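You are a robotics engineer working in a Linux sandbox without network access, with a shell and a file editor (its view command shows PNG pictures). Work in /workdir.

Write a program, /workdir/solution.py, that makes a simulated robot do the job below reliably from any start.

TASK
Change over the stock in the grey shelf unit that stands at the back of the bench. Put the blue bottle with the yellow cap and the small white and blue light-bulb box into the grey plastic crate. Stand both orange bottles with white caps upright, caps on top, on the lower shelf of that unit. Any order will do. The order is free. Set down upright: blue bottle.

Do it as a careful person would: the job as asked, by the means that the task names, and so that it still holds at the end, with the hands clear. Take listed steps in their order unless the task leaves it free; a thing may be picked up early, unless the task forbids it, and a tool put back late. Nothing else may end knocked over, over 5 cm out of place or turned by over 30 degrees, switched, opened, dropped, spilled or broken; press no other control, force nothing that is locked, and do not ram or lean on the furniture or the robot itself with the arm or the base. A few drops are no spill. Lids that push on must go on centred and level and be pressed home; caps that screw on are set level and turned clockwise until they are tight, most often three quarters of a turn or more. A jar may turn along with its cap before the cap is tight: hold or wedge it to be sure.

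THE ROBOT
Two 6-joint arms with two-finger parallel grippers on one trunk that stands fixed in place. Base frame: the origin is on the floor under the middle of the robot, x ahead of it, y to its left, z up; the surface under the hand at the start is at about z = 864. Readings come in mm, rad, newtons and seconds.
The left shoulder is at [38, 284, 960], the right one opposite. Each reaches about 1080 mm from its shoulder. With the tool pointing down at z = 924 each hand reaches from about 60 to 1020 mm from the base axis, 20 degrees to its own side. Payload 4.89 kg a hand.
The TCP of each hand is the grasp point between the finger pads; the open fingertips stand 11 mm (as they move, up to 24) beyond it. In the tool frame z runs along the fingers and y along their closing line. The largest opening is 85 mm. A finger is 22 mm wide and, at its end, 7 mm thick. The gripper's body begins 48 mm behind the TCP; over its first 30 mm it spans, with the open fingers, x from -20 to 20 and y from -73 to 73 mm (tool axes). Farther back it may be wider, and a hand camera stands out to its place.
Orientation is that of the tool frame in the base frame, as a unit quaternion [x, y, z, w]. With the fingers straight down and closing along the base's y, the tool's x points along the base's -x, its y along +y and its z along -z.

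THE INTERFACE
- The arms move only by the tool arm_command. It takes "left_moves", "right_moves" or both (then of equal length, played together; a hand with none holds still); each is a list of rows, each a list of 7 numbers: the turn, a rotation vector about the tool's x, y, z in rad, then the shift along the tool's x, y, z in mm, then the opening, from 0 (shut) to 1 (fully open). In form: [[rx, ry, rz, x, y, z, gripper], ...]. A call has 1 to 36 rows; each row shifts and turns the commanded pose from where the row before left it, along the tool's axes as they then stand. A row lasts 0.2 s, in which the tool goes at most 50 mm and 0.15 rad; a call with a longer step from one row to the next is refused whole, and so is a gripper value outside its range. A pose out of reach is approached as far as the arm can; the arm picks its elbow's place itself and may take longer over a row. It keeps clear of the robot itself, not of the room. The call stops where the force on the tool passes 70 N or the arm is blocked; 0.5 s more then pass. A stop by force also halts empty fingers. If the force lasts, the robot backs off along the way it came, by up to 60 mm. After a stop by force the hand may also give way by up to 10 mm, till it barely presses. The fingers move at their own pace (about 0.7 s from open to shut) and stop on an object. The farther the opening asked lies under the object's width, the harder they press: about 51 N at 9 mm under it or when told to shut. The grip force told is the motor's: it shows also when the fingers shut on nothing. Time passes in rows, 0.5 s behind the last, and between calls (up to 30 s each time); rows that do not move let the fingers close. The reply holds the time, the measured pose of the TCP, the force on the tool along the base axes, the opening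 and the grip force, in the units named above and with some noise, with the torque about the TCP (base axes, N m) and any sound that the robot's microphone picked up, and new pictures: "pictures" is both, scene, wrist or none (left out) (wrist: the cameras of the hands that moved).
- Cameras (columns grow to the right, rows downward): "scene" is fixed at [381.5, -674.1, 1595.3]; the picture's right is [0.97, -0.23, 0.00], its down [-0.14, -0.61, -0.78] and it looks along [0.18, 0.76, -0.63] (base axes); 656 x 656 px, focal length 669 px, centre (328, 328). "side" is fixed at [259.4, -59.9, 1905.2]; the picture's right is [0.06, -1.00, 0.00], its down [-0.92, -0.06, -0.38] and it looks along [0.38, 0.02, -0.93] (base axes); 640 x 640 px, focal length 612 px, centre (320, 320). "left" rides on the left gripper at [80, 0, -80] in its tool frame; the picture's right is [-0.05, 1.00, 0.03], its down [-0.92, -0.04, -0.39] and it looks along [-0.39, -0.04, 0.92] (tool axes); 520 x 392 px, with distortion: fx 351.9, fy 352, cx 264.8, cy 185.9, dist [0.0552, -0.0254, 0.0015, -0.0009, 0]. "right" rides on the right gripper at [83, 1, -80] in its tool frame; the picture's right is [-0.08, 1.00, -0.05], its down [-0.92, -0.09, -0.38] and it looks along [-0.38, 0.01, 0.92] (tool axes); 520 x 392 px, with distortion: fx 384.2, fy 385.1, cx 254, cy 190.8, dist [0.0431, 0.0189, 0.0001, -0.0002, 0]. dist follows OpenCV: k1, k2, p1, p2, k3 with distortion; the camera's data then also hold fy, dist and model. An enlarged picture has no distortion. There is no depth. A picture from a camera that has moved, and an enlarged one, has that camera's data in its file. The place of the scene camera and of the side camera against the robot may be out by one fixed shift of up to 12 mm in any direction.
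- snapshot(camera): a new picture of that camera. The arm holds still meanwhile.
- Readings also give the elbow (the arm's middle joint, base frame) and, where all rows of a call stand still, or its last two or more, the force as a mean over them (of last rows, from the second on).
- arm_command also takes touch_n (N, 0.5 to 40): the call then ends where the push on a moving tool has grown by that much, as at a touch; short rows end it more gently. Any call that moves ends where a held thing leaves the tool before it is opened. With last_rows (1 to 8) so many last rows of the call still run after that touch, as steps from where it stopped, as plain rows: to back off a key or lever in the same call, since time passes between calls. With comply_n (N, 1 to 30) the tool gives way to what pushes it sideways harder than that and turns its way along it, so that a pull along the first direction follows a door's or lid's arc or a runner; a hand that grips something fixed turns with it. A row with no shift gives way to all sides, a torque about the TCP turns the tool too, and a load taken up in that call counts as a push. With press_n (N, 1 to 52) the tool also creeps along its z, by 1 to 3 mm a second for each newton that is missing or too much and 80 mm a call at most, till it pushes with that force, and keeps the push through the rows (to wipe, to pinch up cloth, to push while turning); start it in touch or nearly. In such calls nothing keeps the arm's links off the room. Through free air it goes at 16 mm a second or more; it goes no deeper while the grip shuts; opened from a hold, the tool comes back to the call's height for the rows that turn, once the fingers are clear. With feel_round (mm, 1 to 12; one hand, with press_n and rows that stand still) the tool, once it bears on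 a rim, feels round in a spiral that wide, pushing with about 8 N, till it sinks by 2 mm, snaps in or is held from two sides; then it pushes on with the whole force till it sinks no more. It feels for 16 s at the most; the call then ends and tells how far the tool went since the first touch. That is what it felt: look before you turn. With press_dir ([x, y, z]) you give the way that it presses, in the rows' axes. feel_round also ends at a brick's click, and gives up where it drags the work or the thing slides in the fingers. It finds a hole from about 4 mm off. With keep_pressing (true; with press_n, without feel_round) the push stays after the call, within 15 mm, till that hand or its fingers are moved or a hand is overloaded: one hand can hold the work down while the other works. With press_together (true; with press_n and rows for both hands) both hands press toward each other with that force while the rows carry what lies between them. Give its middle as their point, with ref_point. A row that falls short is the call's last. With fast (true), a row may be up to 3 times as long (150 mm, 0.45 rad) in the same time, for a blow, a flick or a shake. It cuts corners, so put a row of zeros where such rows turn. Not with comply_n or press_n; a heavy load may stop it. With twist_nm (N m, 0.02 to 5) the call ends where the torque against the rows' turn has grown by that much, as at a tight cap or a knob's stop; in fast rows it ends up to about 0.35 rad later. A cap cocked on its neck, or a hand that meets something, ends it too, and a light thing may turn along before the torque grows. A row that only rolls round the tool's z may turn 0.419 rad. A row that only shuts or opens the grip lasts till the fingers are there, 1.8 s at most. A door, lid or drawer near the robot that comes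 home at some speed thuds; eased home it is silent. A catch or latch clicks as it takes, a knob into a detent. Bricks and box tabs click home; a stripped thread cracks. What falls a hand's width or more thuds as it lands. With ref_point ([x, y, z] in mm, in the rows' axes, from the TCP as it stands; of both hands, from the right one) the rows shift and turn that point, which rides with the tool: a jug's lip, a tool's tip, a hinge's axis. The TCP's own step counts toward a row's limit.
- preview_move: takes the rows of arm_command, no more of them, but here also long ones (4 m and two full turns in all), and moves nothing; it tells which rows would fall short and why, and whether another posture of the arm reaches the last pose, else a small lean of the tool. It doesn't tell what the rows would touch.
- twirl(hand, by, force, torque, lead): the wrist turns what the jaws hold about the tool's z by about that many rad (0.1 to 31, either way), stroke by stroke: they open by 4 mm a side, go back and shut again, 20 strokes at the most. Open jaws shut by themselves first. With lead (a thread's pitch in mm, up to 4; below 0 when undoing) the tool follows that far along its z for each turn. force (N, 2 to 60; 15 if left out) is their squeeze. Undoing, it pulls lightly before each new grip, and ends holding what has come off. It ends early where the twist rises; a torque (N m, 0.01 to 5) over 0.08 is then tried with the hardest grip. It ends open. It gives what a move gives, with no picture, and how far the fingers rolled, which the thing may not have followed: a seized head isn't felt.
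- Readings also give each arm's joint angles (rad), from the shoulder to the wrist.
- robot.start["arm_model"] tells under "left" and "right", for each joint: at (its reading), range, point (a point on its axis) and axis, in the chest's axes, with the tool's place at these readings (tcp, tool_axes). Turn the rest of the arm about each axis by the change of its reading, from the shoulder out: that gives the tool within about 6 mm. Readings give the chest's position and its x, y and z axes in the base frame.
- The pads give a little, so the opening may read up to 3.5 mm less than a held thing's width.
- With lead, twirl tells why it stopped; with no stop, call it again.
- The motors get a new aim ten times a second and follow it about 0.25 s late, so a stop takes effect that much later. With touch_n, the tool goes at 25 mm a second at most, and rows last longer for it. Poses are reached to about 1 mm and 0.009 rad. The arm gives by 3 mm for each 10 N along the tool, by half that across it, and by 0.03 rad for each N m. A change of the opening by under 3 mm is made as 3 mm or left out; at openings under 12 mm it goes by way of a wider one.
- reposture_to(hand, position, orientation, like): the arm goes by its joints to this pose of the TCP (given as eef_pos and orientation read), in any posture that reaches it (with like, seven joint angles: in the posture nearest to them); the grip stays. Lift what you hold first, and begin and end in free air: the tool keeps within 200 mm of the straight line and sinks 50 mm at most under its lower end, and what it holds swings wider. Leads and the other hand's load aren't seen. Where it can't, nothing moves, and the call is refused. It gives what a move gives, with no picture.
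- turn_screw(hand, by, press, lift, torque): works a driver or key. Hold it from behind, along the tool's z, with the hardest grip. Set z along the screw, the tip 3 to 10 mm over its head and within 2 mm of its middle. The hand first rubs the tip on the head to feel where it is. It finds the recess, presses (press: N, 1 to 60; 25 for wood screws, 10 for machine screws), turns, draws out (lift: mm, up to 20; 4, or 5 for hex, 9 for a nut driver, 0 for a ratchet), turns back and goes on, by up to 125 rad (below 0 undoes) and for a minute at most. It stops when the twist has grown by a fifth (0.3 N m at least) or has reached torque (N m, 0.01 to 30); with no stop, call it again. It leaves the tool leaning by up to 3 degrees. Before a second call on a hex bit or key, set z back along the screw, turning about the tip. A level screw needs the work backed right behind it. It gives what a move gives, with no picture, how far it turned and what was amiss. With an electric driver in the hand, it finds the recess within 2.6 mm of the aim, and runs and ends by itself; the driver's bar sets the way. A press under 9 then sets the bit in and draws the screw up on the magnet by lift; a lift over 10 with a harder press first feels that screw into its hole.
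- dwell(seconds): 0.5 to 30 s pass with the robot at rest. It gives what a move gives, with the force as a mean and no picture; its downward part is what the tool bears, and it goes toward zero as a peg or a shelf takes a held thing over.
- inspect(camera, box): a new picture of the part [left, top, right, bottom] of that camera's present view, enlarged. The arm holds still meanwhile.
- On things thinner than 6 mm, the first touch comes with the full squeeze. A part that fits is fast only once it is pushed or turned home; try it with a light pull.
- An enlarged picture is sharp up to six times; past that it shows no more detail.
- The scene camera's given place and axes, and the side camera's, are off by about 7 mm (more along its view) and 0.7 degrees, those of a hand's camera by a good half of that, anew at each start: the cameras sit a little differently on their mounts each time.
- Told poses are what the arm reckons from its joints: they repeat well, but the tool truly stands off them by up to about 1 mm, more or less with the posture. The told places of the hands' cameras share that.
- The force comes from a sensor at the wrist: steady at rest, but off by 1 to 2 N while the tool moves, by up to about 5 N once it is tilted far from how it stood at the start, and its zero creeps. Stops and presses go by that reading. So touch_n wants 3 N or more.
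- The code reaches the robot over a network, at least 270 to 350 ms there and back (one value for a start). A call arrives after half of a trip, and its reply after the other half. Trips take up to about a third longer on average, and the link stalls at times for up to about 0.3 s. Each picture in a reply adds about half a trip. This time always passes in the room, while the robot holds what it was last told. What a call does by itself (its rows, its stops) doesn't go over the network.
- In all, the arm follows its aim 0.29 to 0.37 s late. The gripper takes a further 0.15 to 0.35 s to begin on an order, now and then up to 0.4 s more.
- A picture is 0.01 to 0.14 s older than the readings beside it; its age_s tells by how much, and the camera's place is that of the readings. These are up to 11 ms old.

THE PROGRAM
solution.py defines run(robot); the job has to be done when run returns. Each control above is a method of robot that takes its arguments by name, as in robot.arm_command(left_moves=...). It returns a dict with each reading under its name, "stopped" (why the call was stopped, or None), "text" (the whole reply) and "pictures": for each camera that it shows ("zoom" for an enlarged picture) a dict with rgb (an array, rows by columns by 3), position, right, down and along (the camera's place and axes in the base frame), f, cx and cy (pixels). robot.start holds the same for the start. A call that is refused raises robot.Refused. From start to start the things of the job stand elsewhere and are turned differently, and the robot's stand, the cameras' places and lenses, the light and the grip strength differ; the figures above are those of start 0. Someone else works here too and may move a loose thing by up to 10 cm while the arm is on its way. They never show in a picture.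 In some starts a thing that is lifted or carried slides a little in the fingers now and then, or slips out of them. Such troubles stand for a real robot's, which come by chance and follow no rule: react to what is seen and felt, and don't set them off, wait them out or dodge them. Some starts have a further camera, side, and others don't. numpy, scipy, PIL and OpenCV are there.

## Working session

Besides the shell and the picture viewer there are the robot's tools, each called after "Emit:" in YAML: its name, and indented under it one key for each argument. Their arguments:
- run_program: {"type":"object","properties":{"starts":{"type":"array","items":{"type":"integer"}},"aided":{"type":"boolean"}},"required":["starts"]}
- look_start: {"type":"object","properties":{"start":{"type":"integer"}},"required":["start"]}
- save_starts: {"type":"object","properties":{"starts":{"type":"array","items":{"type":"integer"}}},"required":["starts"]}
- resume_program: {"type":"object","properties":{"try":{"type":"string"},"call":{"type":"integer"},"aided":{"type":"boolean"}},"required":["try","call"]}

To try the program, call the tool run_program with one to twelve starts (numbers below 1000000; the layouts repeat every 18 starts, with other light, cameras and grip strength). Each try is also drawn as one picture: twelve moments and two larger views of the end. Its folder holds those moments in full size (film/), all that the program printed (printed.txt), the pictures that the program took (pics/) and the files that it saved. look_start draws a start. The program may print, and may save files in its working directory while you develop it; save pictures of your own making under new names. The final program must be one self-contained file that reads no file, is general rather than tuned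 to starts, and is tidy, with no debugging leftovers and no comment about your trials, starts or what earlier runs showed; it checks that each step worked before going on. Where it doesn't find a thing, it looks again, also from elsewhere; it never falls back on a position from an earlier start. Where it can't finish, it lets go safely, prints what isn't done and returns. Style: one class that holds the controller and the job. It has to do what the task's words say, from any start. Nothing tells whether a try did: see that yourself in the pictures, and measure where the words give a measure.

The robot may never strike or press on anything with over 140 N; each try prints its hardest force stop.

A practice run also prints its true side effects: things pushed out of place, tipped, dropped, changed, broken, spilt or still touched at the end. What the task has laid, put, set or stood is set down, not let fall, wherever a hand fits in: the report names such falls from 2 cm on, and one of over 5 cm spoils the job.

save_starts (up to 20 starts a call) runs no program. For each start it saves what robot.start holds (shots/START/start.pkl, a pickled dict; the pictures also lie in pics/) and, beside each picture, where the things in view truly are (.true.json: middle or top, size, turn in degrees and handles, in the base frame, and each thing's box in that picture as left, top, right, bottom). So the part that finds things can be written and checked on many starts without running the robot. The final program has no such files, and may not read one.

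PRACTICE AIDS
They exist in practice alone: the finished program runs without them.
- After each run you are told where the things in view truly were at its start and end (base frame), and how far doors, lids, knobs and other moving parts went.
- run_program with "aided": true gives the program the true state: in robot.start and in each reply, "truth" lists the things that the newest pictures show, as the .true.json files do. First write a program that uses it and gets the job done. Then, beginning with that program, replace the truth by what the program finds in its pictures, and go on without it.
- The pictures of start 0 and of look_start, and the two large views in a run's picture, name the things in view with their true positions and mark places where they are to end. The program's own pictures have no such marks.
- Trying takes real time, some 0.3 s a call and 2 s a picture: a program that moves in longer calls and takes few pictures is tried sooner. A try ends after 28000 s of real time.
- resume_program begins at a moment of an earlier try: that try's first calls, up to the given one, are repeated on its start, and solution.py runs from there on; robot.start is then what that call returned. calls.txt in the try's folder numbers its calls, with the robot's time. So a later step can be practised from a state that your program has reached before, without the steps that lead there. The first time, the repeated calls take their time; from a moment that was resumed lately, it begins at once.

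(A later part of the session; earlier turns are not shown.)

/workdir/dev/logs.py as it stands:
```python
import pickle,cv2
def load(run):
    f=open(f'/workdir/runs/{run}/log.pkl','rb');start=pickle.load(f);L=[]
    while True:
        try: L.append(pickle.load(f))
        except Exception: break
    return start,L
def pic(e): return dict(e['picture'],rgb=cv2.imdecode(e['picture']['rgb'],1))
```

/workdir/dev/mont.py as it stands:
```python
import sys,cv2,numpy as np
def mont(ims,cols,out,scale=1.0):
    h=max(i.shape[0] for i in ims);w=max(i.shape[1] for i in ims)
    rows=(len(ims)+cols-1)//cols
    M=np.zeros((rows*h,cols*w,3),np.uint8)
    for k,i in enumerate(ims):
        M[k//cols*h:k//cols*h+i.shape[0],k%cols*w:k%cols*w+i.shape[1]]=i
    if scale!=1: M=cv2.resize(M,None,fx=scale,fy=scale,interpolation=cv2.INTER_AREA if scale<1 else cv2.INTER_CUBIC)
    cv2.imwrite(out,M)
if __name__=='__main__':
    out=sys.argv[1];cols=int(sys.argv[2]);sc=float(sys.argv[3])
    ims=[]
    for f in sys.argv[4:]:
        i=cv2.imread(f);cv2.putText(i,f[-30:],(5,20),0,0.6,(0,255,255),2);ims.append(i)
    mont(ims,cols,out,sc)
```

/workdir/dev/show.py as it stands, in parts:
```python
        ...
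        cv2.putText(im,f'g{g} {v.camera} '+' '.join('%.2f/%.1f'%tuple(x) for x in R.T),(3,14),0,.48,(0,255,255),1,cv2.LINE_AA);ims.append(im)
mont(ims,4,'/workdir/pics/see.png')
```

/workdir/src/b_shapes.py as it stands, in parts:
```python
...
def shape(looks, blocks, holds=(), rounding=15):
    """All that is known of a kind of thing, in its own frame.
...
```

```bash
cd /workdir && cat src/f_job.py src/g_tail.py; cat dev/build.sh dev/off.py
```

```text
    # ---- Choosing grasps and places ----

    def upright(self, name):
        return self.poses[name][2, 2] > np.cos(10 * DEG)

    def done(self, name):
        if name in self.missing or CRATE not in self.poses:
            return False
        if name in CLEANERS:
            x, y, z = placed(inverse(self.poses[SHELF]), self.poses[name][:3, 3])
            return self.upright(name) and abs(x) < 55 and abs(y) < 285 and abs(z - SHELF_TOP) < 15
        x, y, z = placed(inverse(self.poses[CRATE]), self.middle(name))
        return (name == BULB or self.upright(name)) and abs(x) < 140 and abs(y) < 110 and z < 130

    def to_do(self):
        """What is not yet in place, in the order of work: the crate is cleared first and the shelf filled last."""
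        lying = [name for name in CLEANERS if name in self.poses and not self.upright(name)]
        return [name for name in dict.fromkeys([*lying, BULB, GEL, *CLEANERS]) if not self.done(name)]

    def ways_to_hold(self, hand, name, hold):
        """The states in which the jaws close squarely on a hold."""
        pose = self.poses[name]
        if hold.axis is None and self.upright(name):
            headings = np.arange(24) * 15 * DEG
        elif hold.axis is None:
            headings = heading_of(pose[:3, 2]) + np.array([0, np.pi])
        elif abs(pose[2, hold.axis]) < .3:
            headings = heading_of(pose[:3, hold.axis]) + np.array([.5, -.5]) * np.pi
        else:
            headings = []
        pitches = np.array([0, 8, 16, 30, 38, 45, 60, 75, 90, 98, 106]) * DEG
        return unwound(hand, backed(grid(*placed(pose, hold.point)[:, None], headings, pitches), PAD_MIDDLE))

    def grasps(self, hand, name):
        """The grasps that a hand has room for: the best three for each hold and pitch.

        In a tight place the hand may come a little to one side or turned; its jaws then set the thing straight."""
        others, itself = self.obstacles(hand, [name]), solids_of(self.poses[name], SHAPES[name].blocks)
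        for hold in SHAPES[name].holds:
            skews = [(0, 0, 0), (8, 0, -1), (-8, 0, -1)]
            if hold.axis is not None and self.upright(name):
                skews += [(0, 14 * DEG, -3), (0, -14 * DEG, -3)]
            squares = np.repeat(self.ways_to_hold(hand, name, hold), len(skews), 0)
            aside, turn, merits = np.resize(skews, (len(squares), 3)).T
            states = squares + np.c_[aside[:, None] * level(squares[:, 3] + np.pi / 2), turn, 0 * turn]
            opening = min(hold.width + 30, FULL_OPENING)
            fits = self.room(hand, opening, itself)(states).min(1) > 1.5
            squares, states, merits = squares[fits], states[fits], merits[fits]
            room = self.room(hand, opening, others)
            stages = states, states + (HOVER + 5) * RISE, backed(states, 40)
            gaps = np.array([room(stage).min(1) for stage in stages])
            free = gaps[:2].min(0) > 2
            merits = merits + hold.merit + np.average(comfort(gaps), 0, (3, 2, 1)) + gaps.sum(0) / 500
            for pitch in np.unique(states[free, 4]):
                alike = np.flatnonzero(free & (states[:, 4] == pitch))
                for best in alike[np.argsort(-merits[alike])[:3]]:
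                    yield SimpleNamespace(
                        name=name, hand=hand, hold=hold, opening=opening, merit=merits[best], state=states[best],
                        square=squares[best], grip=inverse(tool_pose(squares[best])) @ self.poses[name])

    def places_for(self, name, final):
        """Points where a thing could stand and their merits: where it belongs, or on the bench meanwhile."""
        if not final:
            points = grid(np.arange(-540, -180, 45), np.arange(-600, 250, 45), [0])
            return placed(self.poses[SHELF], points), -25 - norm(points - (-400, -100, 0)) / 100
        if name in CLEANERS:
            points = grid((-25, -5), np.arange(-240, 241, 20), [SHELF_TOP])
            return placed(self.poses[SHELF], points), points[:, 0] / 40
        points = grid(np.arange(-100, 101, 25), np.arange(-70, 71, 35), [CRATE_FLOOR])
        return placed(self.poses[CRATE], points), (abs(points[:, 0]) - 100) / 50

    def choose_spot(self, grasp, final, near):
        """The best state in which to set down what a grasp holds, with its merit, or None."""
        hand, name = grasp.hand, grasp.name
        ups = np.vstack([grasp.grip[:3, :3].T, -grasp.grip[:3, :3].T]) if name == BULB else grasp.grip[None, :3, 2]
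        up = ups[np.argmax(ups @ tool_pose(near)[2, :3])]
        pitch = np.arctan2(-up[2], -up[0])
        points, merits = self.places_for(name, final)
        for other, pose in self.poses.items():
            if other != name and not (final and other in (SHELF, CRATE)):
                distance = distance_to(solids_of(pose, SHAPES[other].blocks), points + 30 * UP)
                merits -= np.maximum(160 - distance, 0) / (6 if other in self.to_do() else 25)
        turns = grid([0], [0], [0], np.arange(24) * 15 * DEG, [pitch])
        corners = placed(tool_pose(turns) @ grasp.grip, SHAPES[name].corners)
        turns[:, :3] = -np.c_[corners[..., :2].mean(1), corners[..., 2].min(1)]
        states = unwound(hand, (np.pad(points, ((0, 0), (0, 2)))[:, None] + turns).reshape(-1, 5))
        merits = np.repeat(merits, len(turns)) - apart(states, near) / 200 + (apart(states, near) < 12)
        reachable = arm_at(hand, states).spare > 10
        states, merits = states[reachable], merits[reachable]

        solids = self.obstacles(hand, [name])
        centres, radii = placed(grasp.grip, SHAPES[name].balls[:, :3]), SHAPES[name].balls[:, 3]
        raised = centres + up * np.maximum(0, 30 - (centres @ up - radii + turns[0, 2]))[:, None]
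        gaps = (distance_to(solids, placed(tool_pose(states), raised)) - radii).min(1)
        room = self.room(hand, grasp.opening, solids)
        for height in (0, HOVER + 5):
            open_still = gaps > 4
            gaps[open_still] = np.minimum(gaps[open_still], room(states[open_still] + height * RISE).min(1))
        if not np.any(gaps > 4):
            return None
        merits = np.where(gaps > 4, merits + comfort(gaps), -np.inf)
        return SimpleNamespace(state=states[merits.argmax()], merit=merits.max())

    def lift_path(self, grasp):
        """The way up from a grasp. A lying bottle is first raised about its foot, which bears half its weight."""
        path = grasp.state[None]
        axis = self.poses[grasp.name][:3, 2]
        solids = self.obstacles(grasp.hand, [grasp.name])
        if grasp.hold.axis is None and axis[2] < .3:
            closing = level(grasp.state[3] + np.pi / 2)
            angles = np.arange(0, 46, 1.5)[:, None] * DEG * np.sign(np.cross(axis, UP) @ closing)
            heel = self.poses[grasp.name][:3, 3] - 20 * UP
            places = placed(make_pose(heel, angles * closing), grasp.state[:3] - heel)
            path = np.c_[places + abs(angles) * 8 * UP, grasp.state[3:] + angles * (0, 1)]
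            gaps = self.room(grasp.hand, grasp.hold.width, solids)(path).min(1)
            free = gaps > np.minimum(np.arange(len(path)), 20)
            path = path[:max(1, np.argmin(np.r_[free, False]))]
        ends = path[-1] + grid((0, -4, 4), (0, -4, 4), [HOVER], [0], [0])
        gaps = self.room(grasp.hand, grasp.hold.width, solids, grasp)(ends).min(1)
        return np.vstack([path, between(path[-1], ends[np.minimum(gaps, HOVER - 2).argmax()], 3)])

    def ways_are_free(self, grasp, spot):
        """Whether the empty hand can get to a grasp, and the laden hand from there to a spot."""
        hand = grasp.hand
        empty = self.room(hand, grasp.opening, self.obstacles(hand))
        laden = self.room(hand, grasp.hold.width, self.obstacles(hand, [grasp.name]), grasp)
        return (self.route(empty, self.state(hand), grasp.state) is not None
                and self.route(laden, self.lift_path(grasp)[-1], spot.state + HOVER * RISE) is not None)

    def plan(self, name):
        """The best grasp on a thing, judged with the set-down that follows it, or None."""
        grasps = sorted((grasp for hand in HANDS for grasp in self.grasps(hand, name)), key=lambda g: -g.merit)
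        for final in (True, False):
            options = list(islice(((grasp, spot) for grasp in grasps
                                   if (spot := self.choose_spot(grasp, final, grasp.state))), 24))
            for grasp, spot in sorted(options, key=lambda pair: -pair[0].merit - pair[1].merit)[:4]:
                if self.ways_are_free(grasp, spot):
                    grasp.merit += spot.merit
                    return grasp
        return None

    def next_grasp(self):
        """The first thing to do that is easy; failing that the easiest, or else a neighbour that is in the way."""
        waiting = [name for name in self.to_do() if name not in self.missing]
        neighbours = [name for name in STOCK if self.done(name)
                      and any(norm(self.middle(name) - self.middle(other)) < 170 for other in waiting)]
        for names in (waiting, neighbours):
            plans = []
            for grasp in filter(None, map(self.plan, names)):
                if grasp.merit > -22:
                    return grasp
                plans.append(grasp)
            if plans:
                return max(plans, key=lambda grasp: grasp.merit)
        return None

    # ---- Picking and placing ----

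    def check_grip(self):
        """Makes sure that the load is in the hand. Slack jaws are tightened before it is given up for lost."""
        hand, name = self.load.hand, self.load.name
        for _ in range(4):
            width, force = self.reading[hand + "_grip_width"], self.reading[hand + "_grip_force"]
            if width > self.load.hold.width / 4 and force > 2:
                return
            self.set_jaws(hand, max(self.openings[hand] - 3.3, 0))
        self.unload()
        self.missing.add(name)
        raise RuntimeError(f"the {name} is not in the hand")

    def unload(self):
        """Notes that the load now rests on whatever is under it."""
        name, self.load = self.load.name, None
        self.poses[name] = self.settled(name, self.poses[name][None])[0]

    def pick(self, grasp):
        """Closes in on a thing, looking afresh at each step, then grips and lifts it."""
        hand, name = grasp.hand, grasp.name
        for distance in (130, 50, 0):
            station = backed(grasp.state, distance)
            room = self.room(hand, grasp.opening, self.obstacles(hand, [name]))(station[None]).min()
            if distance and room < distance / 8:
                continue
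            if room < -2:
                raise RuntimeError(f"there is no room to take the {name}")
            if self.openings[hand] != grasp.opening:
                self.set_jaws(hand, grasp.opening)
            self.move(hand, station, **({} if distance else {"touch_n": 10}))
            self.observe(self.look([hand, *self.fixed_cameras]))
            shifts = self.ways_to_hold(hand, name, grasp.hold) - grasp.square
            sizes = norm(shifts * (1, 1, 1, 70, 250))
            if name in self.missing or sizes.min(initial=np.inf) > 10:
                raise RuntimeError(f"the {name} is not where it was")
            shift = shifts[sizes.argmin()]
            grasp.state, grasp.square = grasp.state + shift, grasp.square + shift
        self.move(hand, grasp.state, touch_n=10)
        for opening in (grasp.hold.width + 6, grasp.hold.squeeze):
            self.set_jaws(hand, opening)
        grasp.grip = inverse(tool_pose(grasp.square)) @ self.poses[name]
        path = self.lift_path(grasp)
        self.load = grasp
        self.check_grip()
        self.follow(hand, path, 8)
        self.check_grip()

    def carry(self, final):
        """Brings the load to just over a free spot, seeing on the way how it sits in the hand."""
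        hand = self.load.hand
        target = self.state(hand)
        for _ in range(8):
            self.check_grip()
            self.observe(self.look(self.cameras))
            spot = self.choose_spot(self.load, final, target)
            if spot is None:
                raise RuntimeError(f"there is no place for the {self.load.name} as it is held")
            target = spot.state
            to_go = apart(self.state(hand), target + HOVER * RISE)
            if to_go < 12:
                return
            self.move(hand, target + HOVER * RISE, stop_short=170 if to_go > 260 else 0)
        raise RuntimeError(f"the {self.load.name} does not come to rest in the hand")

    def set_down(self, depth=HOVER + 20):
        """Lowers the load until its support takes the weight."""
        hand = self.load.hand
        lowest = self.state(hand) - depth * RISE
        hanging = self.weigh(hand)
        for _ in range(4):
            touched = self.follow(hand, np.linspace(self.state(hand), lowest, 10), 1.5, touch_n=3)
            self.check_grip()
            if not touched:
                break
            if any(hanging - self.weigh(hand, sink=1) > 2 for _ in range(3)):
                return
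        raise RuntimeError(f"the {self.load.name} met no support")

    def wipe_off(self, grasp):
        """A short stroke down and back with slack jaws, which frees a cap that clings to a pad."""
        room = self.room(grasp.hand, self.openings[grasp.hand], self.obstacles(grasp.hand, [grasp.name]))
        depths = np.arange(9)[:, None]
        depth = depths[room(self.state(grasp.hand) - depths * RISE).min(1) > 1].max(initial=0)
        for sink in (depth, -depth):
            self.weigh(grasp.hand, sink)

    def let_go(self):
        """Opens the jaws by degrees. If the thing is then seen against one finger, they centre on it and retry."""
        grasp = self.load
        hand, name, width = grasp.hand, grasp.name, self.reading[grasp.hand + "_grip_width"]
        self.unload()
        for _ in range(3):
            self.set_jaws(hand, width + 9)
            if grasp.hold.axis is None:
                self.wipe_off(grasp)
            self.set_jaws(hand, grasp.opening)
            self.locate(name, self.look([hand, *self.fixed_cameras]), trust=.3)
            aside = placed(inverse(self.tool(hand)) @ self.poses[name], grasp.hold.point)[1]
            if name in self.missing or not 8 < abs(aside) < 30:
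                return
            self.move(hand, self.state(hand) + np.r_[aside * self.tool(hand)[:3, 1], 0, 0], touch_n=10)

    def withdraw(self, hand):
        """Draws an empty hand back along its fingers as far as is free, then on to where it has room."""
        room, state = self.present_room(hand), self.state(hand)
        line = between(state, backed(state, 120), 5)
        gaps = room(line).min(1)
        free = gaps > np.minimum(np.maximum.accumulate(gaps) - 2, 20)
        line = line[:np.argmin(np.r_[free, False])]
        stopped = self.follow(hand, np.vstack([line, self.way_out(room, line[-1], 30)]))
        if stopped:
            raise RuntimeError(stopped)

    # ---- The job ----

    def look_round(self, hand, sights):
        """Views from a hand of each (point, turn from the arm's line to it, pitch, distance)."""
        views = []
        for target, turn, pitch, distance in sights:
            heading = heading_of(target - arm_at(hand, self.state(hand)).corners[0]) + turn * DEG
            state = self.viewpoint(hand, target, heading, pitch * DEG, distance)
            if state is not None and self.attempt(self.move, hand, state):
                views += self.look([hand])
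        self.stand_aside(hand)
        return views

    def tour(self):
        """Views from both hands of the shelf and of the bench before it."""
        shelf, middle, side = placed(self.poses[SHELF], np.array([(0, 0, 170), (-380, 0, 60), (-450, -430, 80)]))
        sights = [(side, 0, 90, 550), (middle, -40, 90, 480), (middle, 40, 105, 480), (shelf, 0, 45, 500)]
        return [view for hand in HANDS for view in self.look_round(hand, sights)]

    def survey(self):
        """Finds the shelf unit and everything round it, and learns how the cameras really sit."""
        for hand in HANDS:
            self.stand_aside(hand)
        views = self.look(self.cameras)
        self.locate(SHELF, views, trust=0)
        for turn, hand in product((-30, 60), HANDS):
            if SHELF in self.missing and self.attempt(self.move, hand, self.state(hand) + (0, 0, 0, turn * DEG, 0)):
                views += self.look([hand])
                self.locate(SHELF, views, trust=0)
        if SHELF in self.missing:
            raise RuntimeError("the shelf unit is nowhere to be seen")
        views += self.tour() + self.look(self.fixed_cameras)
        self.calibrate(views)
        self.attempt(self.take_stock)
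        if CRATE in self.missing:
            raise RuntimeError("the crate is nowhere to be seen")

    def take_stock(self):
        """Looks at everything, and looks for what is missing: first where it last was, then everywhere."""
        views = self.look(self.cameras)
        self.observe(views)
        for name in (*STOCK, CRATE):
            if name in self.missing and name in self.poses:
                place = self.middle(name)
                views += self.look_round(HANDS[int(place[1] < 0)], [(place, -30, 45, 450), (place, 30, 75, 450)])
                self.observe(views)
        if self.missing - {BATTERIES}:
            self.observe(self.tour() + self.look(self.fixed_cameras))

    def transfer(self, grasp):
        """Takes a thing to its place; failing that, to a free spot on the bench, or else straight down."""
        self.attempt(self.pick, grasp)
        landed = any(self.load and self.attempt(self.carry, final) and self.attempt(self.set_down)
                     for final in (True, True, False))
        if self.load and not landed:
            self.attempt(self.set_down, 400)
        if self.load:
            self.let_go()
        self.withdraw(grasp.hand)
        if landed:
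            self.observe(self.look([grasp.hand, *self.fixed_cameras]))

    def attempt(self, step, *arguments):
        """Runs a step and tells whether it worked."""
        try:
            step(*arguments)
        except (RuntimeError, self.robot.Refused) as trouble:
            print(f"{step.__name__}: {trouble}")
            return False
        return True

    def run(self):
        patience = 18 if self.attempt(self.survey) else 0
        while patience > 0 and self.to_do():
            grasp = self.next_grasp()
            patience -= 1 if grasp else 5
            if grasp:
                if not self.attempt(self.transfer, grasp):
                    self.attempt(self.withdraw, grasp.hand)
                self.attempt(self.stand_aside, grasp.hand)
            self.attempt(self.take_stock)
        print("Not done: " + ", ".join(self.to_do()) if self.to_do() else "The stock is changed over.")


def run(robot):
    Changeover(robot).run()
#!/bin/bash
# usage: build.sh final|dev|aided
cd /workdir
cat src/[a-f]_*.py > solution.py
case $1 in
 final) cat src/g_tail.py >> solution.py;;
 dev) sed 's/@AIDED@/False/' dev/wrap.py >> solution.py;;
 drops) sed 's/@AIDED@/False/; s/DROPS = False/DROPS = True/' dev/wrap.py >> solution.py;;
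 aided) sed 's/@AIDED@/True/' dev/wrap.py >> solution.py;;
esac
python3 -c "import ast;ast.parse(open('/workdir/solution.py').read())" && wc -l solution.py
"""offline helpers: load the class from src and feed it logged views"""
import os
os.environ['OMP_NUM_THREADS']=os.environ['OPENBLAS_NUM_THREADS']='1'
import sys,glob,pickle,time,json
sys.path.insert(0,'/workdir/dev')
from logs import load,pic
from mont import mont
exec(''.join(open(f).read() for f in sorted(glob.glob('/workdir/src/[a-f]_*.py'))).replace('return SimpleNamespace(pose=pose, evidence=evidence, shown=shown, quality=evidence / (shown + .05))','self.trace.append(SimpleNamespace(pose=pose, evidence=evidence, shown=shown, quality=evidence / (shown + .05))); return self.trace[-1]').replace('rate = self.judge(name, views)','rate = self.judge(name, views); self.trace = []'))
exec(open('/workdir/dev/wrap.py').read().replace('@AIDED@','False').split('class Tap')[0])
cv2.setNumThreads(1)
RUNS=sorted(os.path.basename(os.path.dirname(p)) for p in glob.glob('/workdir/runs/009*/log.pkl'))
def job(start): return Changeover(SimpleNamespace(start=start,Refused=OSError))
def view_of(J,e):
    J.reading=e['reading'];v=J.make_view(e['camera'],pic(e));v.e=e;return v
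def diff(n,a,b,pt=None):
    pt=SHAPES[n].middle if pt is None else pt
    dy=(heading_of(b[:3,0])-heading_of(a[:3,0]))/DEG;m=90 if n==BULB else 360 if n==SHELF else 180
    return np.r_[placed(b,pt)-placed(a,pt),np.arccos(np.clip(a[:3,2]@b[:3,2],-1,1))/DEG,(dy+m/2)%m-m/2]
def draw(J,v,n,poses,size=400,crop=True):
    im=np.uint8(255*(v.rgb[...,::-1].clip(0,255)/255)**.8);im[np.isfinite(v.robot),2]=np.maximum(im[np.isfinite(v.robot),2],110)
    im[v.distances.min(0)==0]=(255,255,0)
    h,w=v.robot.shape
    if v.camera in HANDS or not crop: x0,y0,s=0,0,size/w;H=int(size*h/w)
    else:
        c=placed(J.into(v)@poses[0],SHAPES[n].middle);r=(SHAPES[n].middle[2]+50)*v.focal/c[2]*(2 if n==CRATE else 1);x0,y0=J.pixels(v,c)-(r*4/3,r);s=size/r*3/8;H=size*3//4
    im=cv2.warpAffine(im,np.array([[s,0,-x0*s],[0,s,-y0*s]]),(size,H))
    for P,col in zip(poses,((0,255,0),(255,0,255),(0,0,255))):
        _,p,_,_=J.contour(SHAPES[n].outline,(J.into(v)@P)[None])
        for q in (J.pixels(v,p[p[:,2]>10])-(x0,y0))*s: cv2.circle(im,tuple(int(a) for a in (q*16).clip(-9999,99999)),28,col,-1,cv2.LINE_AA,4)
    return im
```

```bash
cd /workdir && cat dev/wrap.py dev/logs.py; ls runs/030_start713 runs/030_start716; cat runs/030_start713/printed.txt; echo ----; cat runs/030_start716/printed.txt; ls runs/030_start713/pics | wc -l; ls runs/030_start716/pics | wc -l
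```

```text
# ================= development wrapper =================
import pickle, time
np.set_printoptions(suppress=True, precision=1, linewidth=200)
AIDED_MODE = @AIDED@
DROPS = False
sd = lambda s: np.r_[s[:3], s[3:] / DEG].round().astype(int)
lp = lambda *a: level_pose(np.array([*a[:3], a[3] * DEG]))
TNAME = {'bathroom cleaner bottle': 'O', 'battery box': BATTERIES, 'boxed bulb': BULB, 'grey tote': CRATE, 'toilet gel bottle': GEL}
def true_poses(T, old):
    T = T['things'] if isinstance(T, dict) else T
    P = {}
    for t in T:
        if t['name'] == 'lower display shelf': P[SHELF] = lp(*(np.array(t['top']) - 70 * UP), t['yaw'] + 90)
        k = TNAME.get(t['name'])
        if not k: continue
        c = np.array(t['centre'])
        if k == 'O':
            k = CLEANERS[t['tilt'] > 45]
            if all(n in old for n in CLEANERS): k = min(CLEANERS, key=lambda n: norm(placed(old[n], 113 * UP) - c))
        if 'yaw' not in t:
            if k == BULB and 'corners' in t:
                q = np.array(t['corners']); d = (np.roll(q, 1, 0) - q)[:, :2]
                P[k] = lp(*(c - 57.5 * UP), np.angle((norm(d) * np.exp(4j * heading_of(d))).sum()) / 4 / DEG)
            elif k in old: P[k] = old[k].copy(); P[k][:3, 3] += c - placed(old[k], SHAPES[k].middle)
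            continue
        pose = lp(*c, t['yaw']) @ make_pose(turn=(-t['tilt'] * DEG * (t['tilt'] > 60), 0, 0))
        caps = [np.array(u['centre']) - c for u in T if u['name'] == t['name'].replace('bottle', 'cap') and u is not t]
        caps = [d for d in caps if abs(norm(d) - 101.5) < 4]
        if caps and t['tilt'] > 0:
            z = unit(caps[0]); x = level(np.array(t['yaw'] * DEG)); x = unit(x - z * (x @ z)); pose = pose_from_axes(x, np.cross(z, x), z, c)
        elif t['tilt'] > 0 and k in old: pose[:3, :3] = old[k][:3, :3]
        P[k] = pose @ make_pose((0, 0, -t['size'][2] / 2))
    return P
class Tap:
    def __init__(s, r): s.r = r; s.start = r.start; s.Refused = r.Refused; s.n = 0; s.truth = None
    def __getattr__(s, k):
        def f(**a):
            rep = getattr(s.r, k)(**a); s.n += 1
            if 'truth' in rep and k == 'inspect': s.truth = rep['truth']
            if rep.get('stopped') and not a.get('touch_n', 9) < 5: print(f'   #{s.n} STOP', rep['stopped'][:150])
            for line in rep['text'].split('\n'):
                if 'sound' in line or 'heard' in line or 'thud' in line or 'short by' in line: print(f'   #{s.n}', line[:150])
            return rep
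        return f
class Dev(Changeover):
    def make_view(s, camera, picture):
        tp = true_poses(s.robot.truth, s.poses) if s.robot.truth else {}
        pic = dict(picture, rgb=cv2.imencode('.png', picture['rgb'])[1])
        pickle.dump(dict(camera=camera, picture=pic, reading={k: v for k, v in s.reading.items() if k not in ('pictures', 'truth')}, truth=tp, raw=s.robot.truth, poses=dict(s.poses), mounts=dict(s.mounts), missing=set(s.missing),
                         load=s.load and dict(name=s.load.name, hand=s.load.hand, grip=s.load.grip), call=s.robot.n, group=s.group, surveyed=s.surveyed), s.file); s.file.flush()
        v = SimpleNamespace() if AIDED_MODE else super().make_view(camera, picture)
        v.truth = tp
        return v
    def look(s, cameras):
        s.group += 1
        return super().look(cameras)
    def diff(s, n, a, b):
        pt = s.load.hold.point if s.load and s.load.name == n else SHAPES[n].middle
        dy = (heading_of(b[:3, 0]) - heading_of(a[:3, 0])) / DEG; m = 90 if n == BULB else 180
        return placed(b, pt) - placed(a, pt), np.arccos(np.clip(a[:3, 2] @ b[:3, 2], -1, 1)) / DEG, (dy + m / 2) % m - m / 2
    def observe(s, views):
        old = dict(s.poses); tp = {}; was = set(s.missing)
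        for v in views: tp.update(v.truth)
        if AIDED_MODE:
            s.poses.update(tp); s.missing -= set(tp)
            if s.load: s.load.grip = inverse(s.tool(s.load.hand)) @ s.poses[s.load.name]
        else: super().observe(views)
        if was != s.missing: print(f'   g{s.group} missing', s.missing)
        for tag, ref, lim in (('moved', old, 12), ('ERROR', tp, 5)):
            for n in ref:
                if n in s.poses:
                    d, a, y = s.diff(n, ref[n], s.poses[n])
                    if (norm(d) > lim or a > lim - 1 or abs(y) > lim + 2) and not (tag == 'ERROR' and n == BULB and s.holding(n)): print(f'   g{s.group} #{s.robot.n} {tag} {n[:7]}{"*" if s.load and s.load.name == n else ""} {d} tilt {a:.1f} yaw {y:.0f}')
    def locate(s, name, views, *a, **k):
        if AIDED_MODE: s.observe(views)
        else: return super().locate(name, views, *a, **k)
    def calibrate(s, views):
        if AIDED_MODE: return s.observe(views)
        super().calibrate(views)
        if s.missing: print('   not found', s.missing)
    def transfer(s, g):
        print(f'#{s.robot.n} g{s.group} {g.name[:5]} {g.hand[0]} z{g.hold.point[2]} m{g.merit:.0f}')
        super().transfer(g)
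    def follow(s, hand, path, *a, **k):
        if s.load and s.drops and s.load.name in s.drops and not k:
            run = np.cumsum(norm(np.diff(path[:, :3], axis=0)))
            if run[-1] < s.drops[s.load.name]: s.drops[s.load.name] -= run[-1]
            else:
                i = max(2, int((run < s.drops.pop(s.load.name)).sum())); super().follow(hand, path[:i], *a)
                n = s.load.name; print('   DROP', n[:5], '#', s.robot.n, s.middle(n), 'h %.0f' % (s.poses[n] - s.settled(n, s.poses[n][None])[0])[2, 3])
                w = s.openings[hand]; s.set_jaws(hand, s.load.opening); s.set_jaws(hand, w)
                return 'left the tool'
        return super().follow(hand, path, *a, **k)
    def check_grip(s):
        h = s.load.hand; r = s.reading; n = s.robot.n
        try: super().check_grip()
        finally:
            if s.robot.n != n: print(f'   slack #{n}+{s.robot.n - n}', r[h + '_grip_width'], r[h + '_grip_force'], '>', s.reading[h + '_grip_width'], s.reading[h + '_grip_force'])
    def pick(s, g):
        super().pick(g)
        if g.name == BULB and not 4 < s.reading[g.hand + '_grip_force'] < 8: print('   w', s.reading[g.hand + '_grip_width'], 'N', s.reading[g.hand + '_grip_force'])
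    def let_go(s):
        n = s.robot.n; g = s.load; before = s.poses[g.name]; super().let_go()
        aside = placed(inverse(s.tool(g.hand)) @ s.poses[g.name], g.hold.point)[1]
        if s.robot.n - n > 7 or abs(aside) > 6 or g.name in s.missing: print(f'   let go #{n}+{s.robot.n - n} aside {aside:.1f}', s.missing)
    def set_down(s, *a):
        h = s.load.hand; z = s.state(h)[2]; f = s.reading[h + '_ft_force']; n = s.robot.n
        try: super().set_down(*a)
        finally:
            if s.robot.n - n != 3 or abs(s.state(h)[2] - z + 13) > 3.5: print(f'   set down #{s.robot.n} ({s.robot.n - n}) dz {s.state(h)[2] - z:.1f} dF {np.subtract(s.reading[h + "_ft_force"], f)}')
def run(robot):
    j = Dev(Tap(robot)); j.group = 0; r = np.random.default_rng(int(abs(robot.start['left_eef_pos'][0]) * 10)); j.drops = {n: r.uniform(25, 170) for n in r.choice(STOCK, 2, replace=False)} if DROPS else {}; j.file = open('log.pkl', 'wb'); t = time.time(); c = time.process_time()
    pickle.dump(robot.start, j.file)
    try: j.run()
    finally: j.file.close(); print(f'calls {j.robot.n} robot {j.reading["t"]:.0f} real {time.time() - t:.0f} cpu {time.process_time() - c:.0f}')
import pickle,cv2
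def load(run):
    f=open(f'/workdir/runs/{run}/log.pkl','rb');start=pickle.load(f);L=[]
    while True:
        try: L.append(pickle.load(f))
        except Exception: break
    return start,L
def pic(e): return dict(e['picture'],rgb=cv2.imdecode(e['picture']['rgb'],1))
runs/030_start713:
calls.txt
film
film.png
pics
printed.txt
solution.py

runs/030_start716:
calls.txt
film
film.png
pics
printed.txt
solution.py
carry: there is no place for the first orange bottle as it is held
carry: there is no place for the first orange bottle as it is held
The stock is changed over.
----
Not done: light-bulb box
378
350
```

View /workdir/runs/030_start713/film.png

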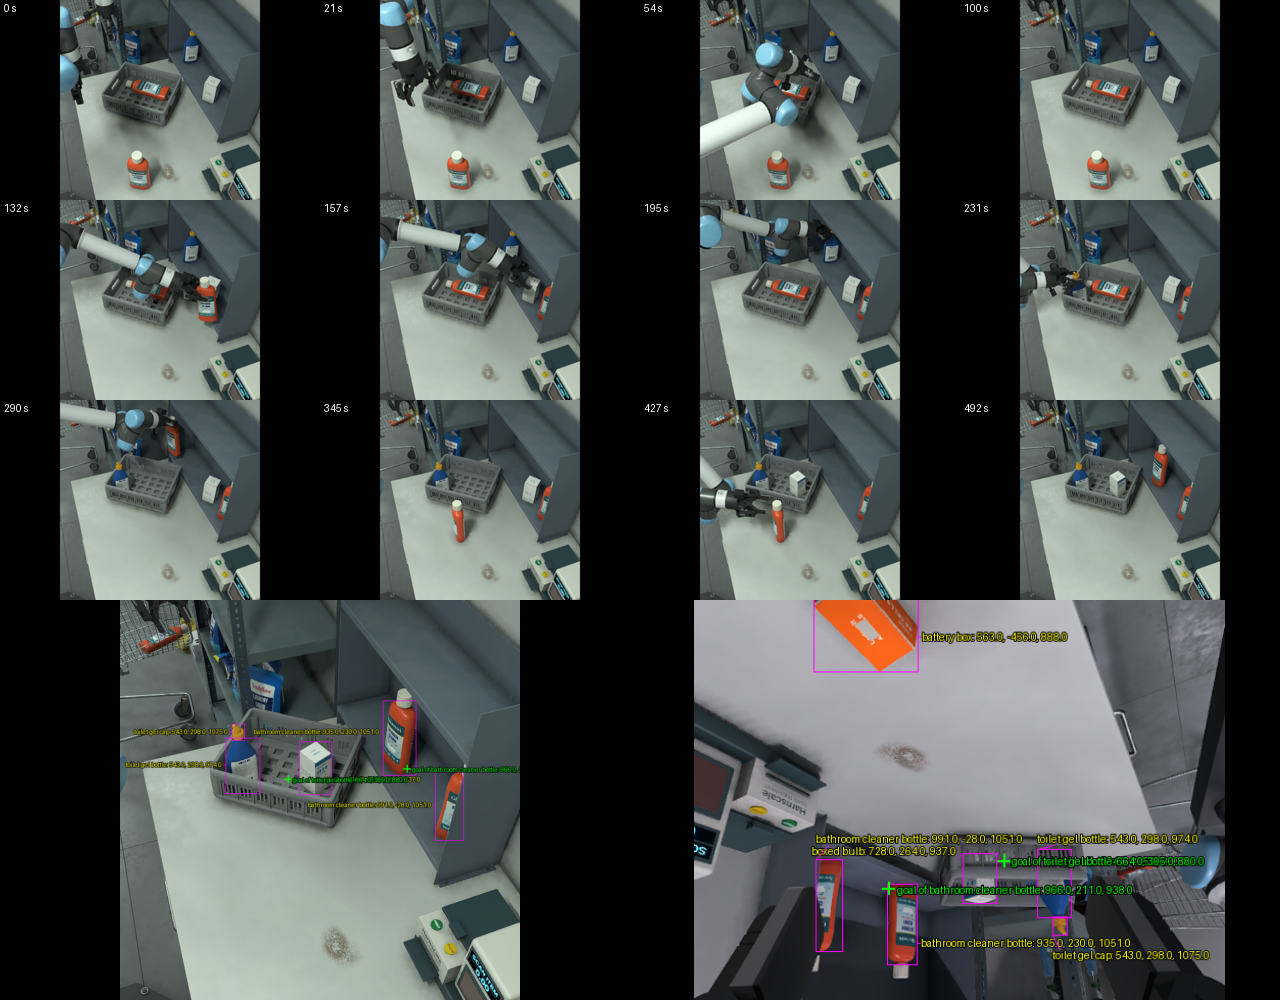

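```bash
cd /workdir/runs/030_start713 && head -3 calls.txt | cut -c1-300; awk 'NR>=95 && NR<=200' calls.txt | cut -c1-170; ls pics | sed -n 1,12p; cat pics/$(ls pics | grep json | sed -n 80p)
```

```text
1 5.5 s arm_command
2 11.0 s arm_command
3 11.3 s inspect
95 196.3 s arm_command
96 196.7 s inspect
97 197.4 s inspect
98 198.0 s inspect
99 198.5 s inspect
100 204.4 s arm_command
101 204.8 s inspect
102 205.4 s inspect
103 206.0 s inspect
104 206.5 s inspect
105 210.7 s arm_command
106 211.0 s inspect
107 211.6 s inspect
108 212.2 s inspect
109 212.7 s inspect
110 215.8 s arm_command
111 219.1 s arm_command
112 221.1 s arm_command
113 223.2 s arm_command
114 225.2 s arm_command
115 227.2 s arm_command
116 229.4 s arm_command
117 229.8 s inspect
118 230.4 s inspect
119 231.0 s inspect
120 234.1 s arm_command
121 234.5 s inspect
122 235.1 s inspect
123 235.8 s inspect
124 242.3 s arm_command
125 242.7 s inspect
126 243.3 s inspect
127 243.8 s inspect
128 244.4 s inspect
129 250.2 s arm_command
130 254.6 s arm_command
131 258.8 s arm_command
132 259.1 s inspect
133 259.7 s inspect
134 260.4 s inspect
135 262.8 s arm_command
136 263.1 s inspect
137 263.7 s inspect
138 264.3 s inspect
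139 267.8 s arm_command
140 268.1 s inspect
141 268.7 s inspect
142 269.3 s inspect
143 271.0 s arm_command
144 273.0 s arm_command
145 274.9 s arm_command
146 277.2 s arm_command
147 277.5 s inspect
148 278.2 s inspect
149 278.7 s inspect
150 279.2 s inspect
151 285.8 s arm_command
152 290.4 s arm_command
153 290.8 s inspect
154 291.4 s inspect
155 291.9 s inspect
156 292.4 s inspect
157 295.5 s inspect
158 296.1 s inspect
159 296.6 s inspect
160 297.2 s inspect
161 298.7 s inspect
162 299.4 s inspect
163 299.9 s inspect
164 300.4 s inspect
165 307.3 s arm_command
166 307.6 s inspect
167 308.2 s inspect
168 308.8 s inspect
169 309.4 s inspect
170 313.3 s arm_command
171 313.6 s inspect
172 314.2 s inspect
173 314.7 s inspect
174 315.2 s inspect
175 318.4 s arm_command
176 321.3 s arm_command
177 323.3 s arm_command
178 326.2 s arm_command
179 328.2 s arm_command
180 330.2 s arm_command
181 332.4 s arm_command
182 332.7 s inspect
183 333.3 s inspect
184 333.9 s inspect
185 337.2 s arm_command
186 337.5 s inspect
187 338.2 s inspect
188 338.9 s inspect
189 345.0 s arm_command
190 345.3 s inspect
191 345.9 s inspect
192 346.4 s inspect
193 347.0 s inspect
194 351.0 s arm_command
195 355.8 s arm_command
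196 356.2 s inspect
197 356.7 s inspect
198 357.3 s inspect
199 359.6 s arm_command
200 360.0 s inspect
000_left.json
000_left.png
000_right.json
000_right.png
000_scene.json
000_scene.png
000_side.json
000_side.png
005_zoom.json
005_zoom.png
006_zoom.json
006_zoom.png
{"position": [397.0, 9.8, 1900.4], "right": [0.1993, -0.9799, 0.0], "down": [-0.8988, -0.1829, -0.3983], "along": [0.3903, 0.0794, -0.9172], "f": 669.0, "cx": 320.0, "cy": 320.0, "age_s": 0.115}
```

```bash
cd /workdir && cat dev/mont.py; cat > /tmp/m.py <<'E'
import sys,glob,json,cv2,numpy as np
run=sys.argv[1];calls=[int(a) for a in sys.argv[2:]]
ins=[int(l.split()[0]) for l in open(f'/workdir/runs/{run}/calls.txt') if 'inspect' in l]
fs=sorted(glob.glob(f'/workdir/runs/{run}/pics/*_zoom.png'))
print(len(ins),len(fs))
ims=[]
for c in calls:
    f=fs[ins.index(c)];im=cv2.imread(f);s=420/max(im.shape);im=cv2.resize(im,None,fx=s,fy=s,interpolation=cv2.INTER_AREA)
    o=np.zeros((420,420,3),np.uint8);o[:im.shape[0],:im.shape[1]]=np.uint8(255*(im/255)**.8);cv2.putText(o,str(c),(5,20),0,.7,(0,255,255),2);ims.append(o)
while len(ims)%4: ims.append(0*ims[0])
cv2.imwrite('/workdir/pics/see.png',np.vstack([np.hstack(ims[i:i+4]) for i in range(0,len(ims),4)]))
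E
python3 /tmp/m.py 030_start713 140 141 142 147 148 149 150 153 154 155 156 161
```

```text
import sys,cv2,numpy as np
def mont(ims,cols,out,scale=1.0):
    h=max(i.shape[0] for i in ims);w=max(i.shape[1] for i in ims)
    rows=(len(ims)+cols-1)//cols
    M=np.zeros((rows*h,cols*w,3),np.uint8)
    for k,i in enumerate(ims):
        M[k//cols*h:k//cols*h+i.shape[0],k%cols*w:k%cols*w+i.shape[1]]=i
    if scale!=1: M=cv2.resize(M,None,fx=scale,fy=scale,interpolation=cv2.INTER_AREA if scale<1 else cv2.INTER_CUBIC)
    cv2.imwrite(out,M)
if __name__=='__main__':
    out=sys.argv[1];cols=int(sys.argv[2]);sc=float(sys.argv[3])
    ims=[]
    for f in sys.argv[4:]:
        i=cv2.imread(f);cv2.putText(i,f[-30:],(5,20),0,0.6,(0,255,255),2);ims.append(i)
    mont(ims,cols,out,sc)
185 185
```

View /workdir/pics/see.png

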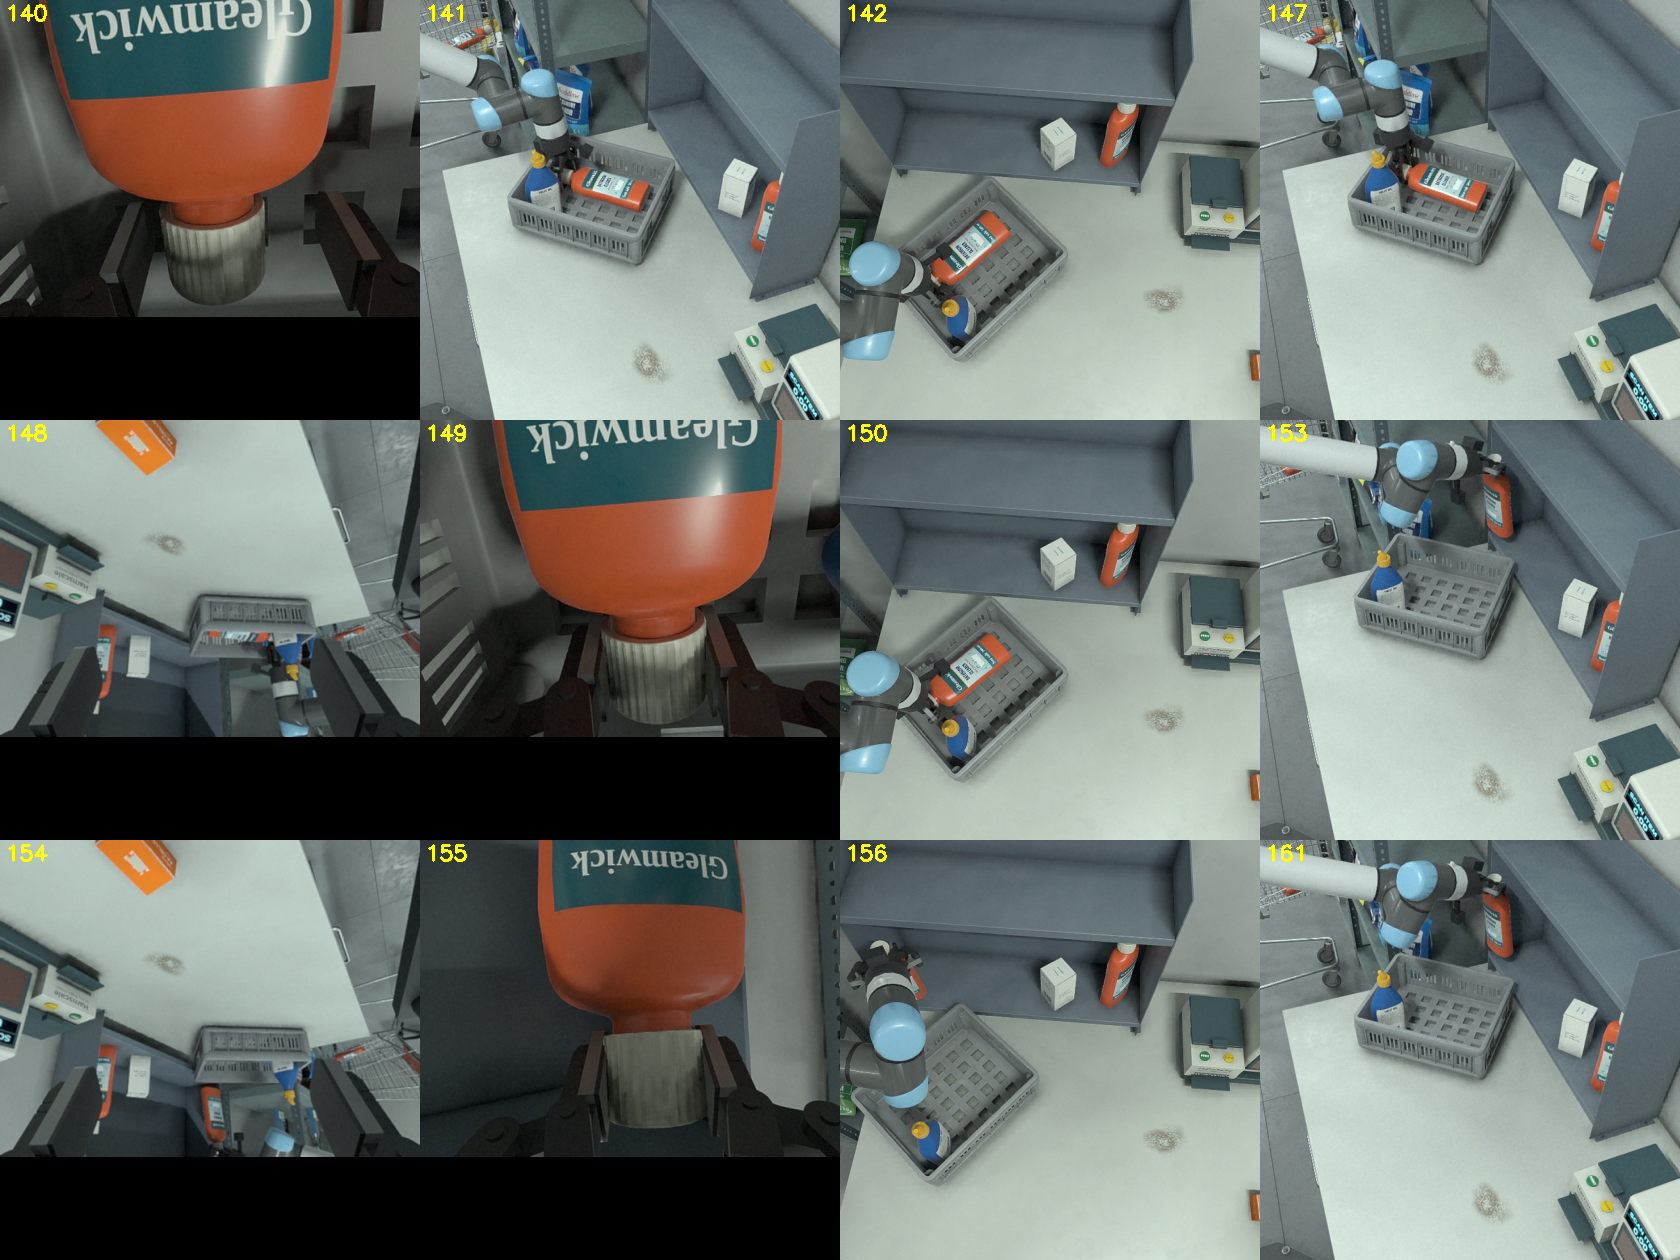

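View /workdir/runs/030_start716/film.png

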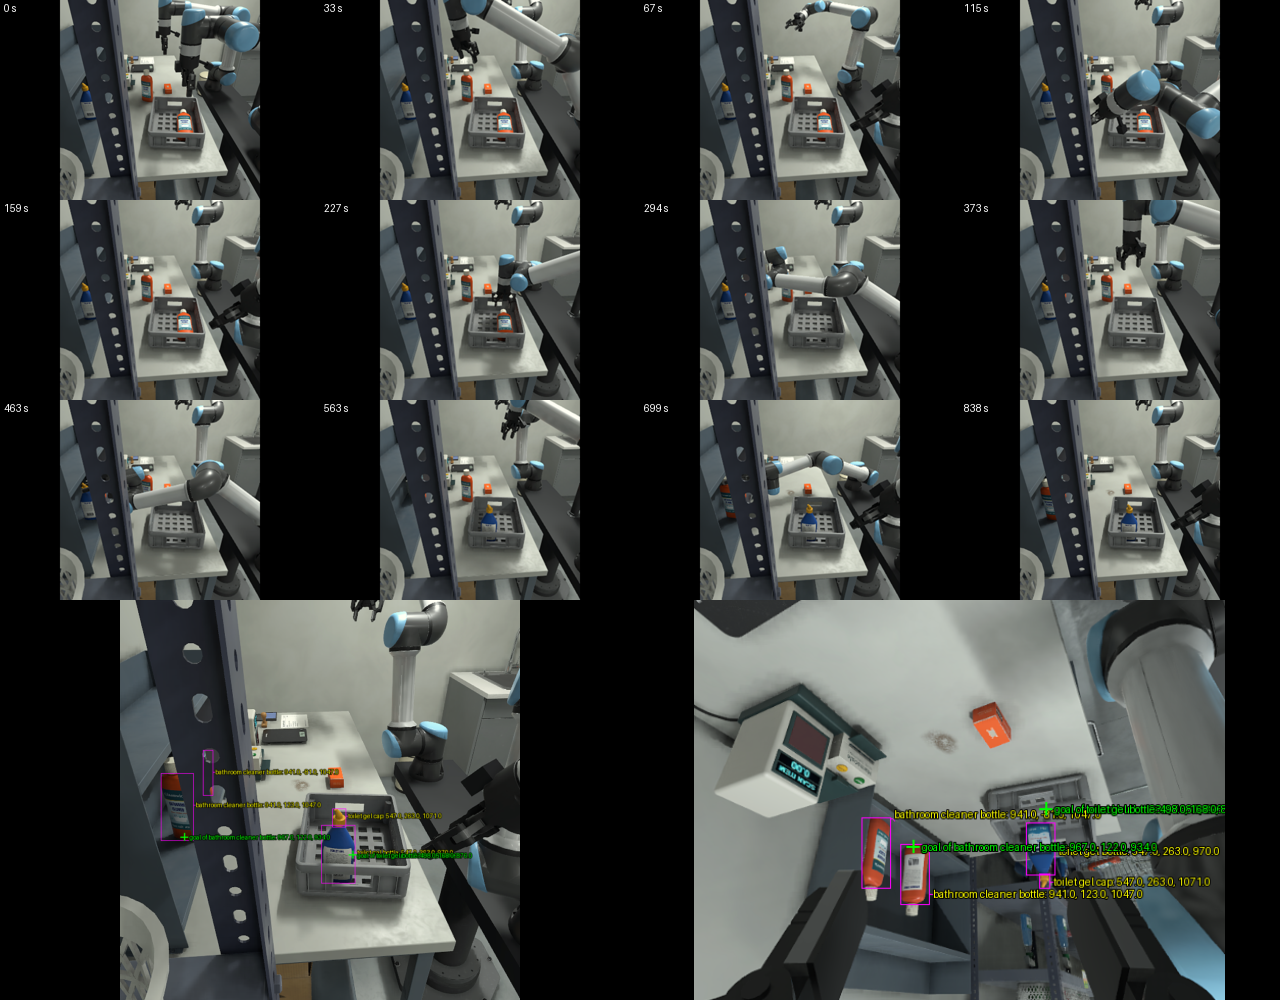

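```bash
cd /workdir && head -40 runs/030_start716/calls.txt | tr '\n' ';'; cp solution.py old/final_v1.py; cp -r src old/src_v1; dev/build.sh dev
```

```text
1 5.4 s arm_command;2 10.0 s arm_command;3 14.2 s arm_command;4 14.4 s inspect;5 15.0 s inspect;6 15.5 s inspect;7 15.9 s inspect;8 24.7 s arm_command;9 25.0 s inspect;10 28.6 s arm_command;11 28.8 s inspect;12 33.2 s arm_command;13 33.5 s inspect;14 37.2 s arm_command;15 37.5 s inspect;16 41.9 s arm_command;17 49.5 s arm_command;18 49.7 s inspect;19 53.7 s arm_command;20 54.0 s inspect;21 57.7 s arm_command;22 58.0 s inspect;23 61.2 s arm_command;24 61.4 s inspect;25 66.6 s arm_command;26 70.9 s arm_command;27 71.2 s inspect;28 71.8 s inspect;29 102.2 s inspect;30 102.7 s inspect;31 103.2 s inspect;32 103.6 s inspect;33 114.9 s arm_command;34 115.2 s inspect;35 119.0 s arm_command;36 119.2 s inspect;37 124.8 s arm_command;38 142.5 s arm_command;39 142.7 s inspect;40 146.3 s arm_command;1460 solution.py
```

```bash
cd /workdir && python3 /tmp/m.py 030_start716 4 5 6 7 9 11 13 15 18 20 22 24
```

```text
171 171
```

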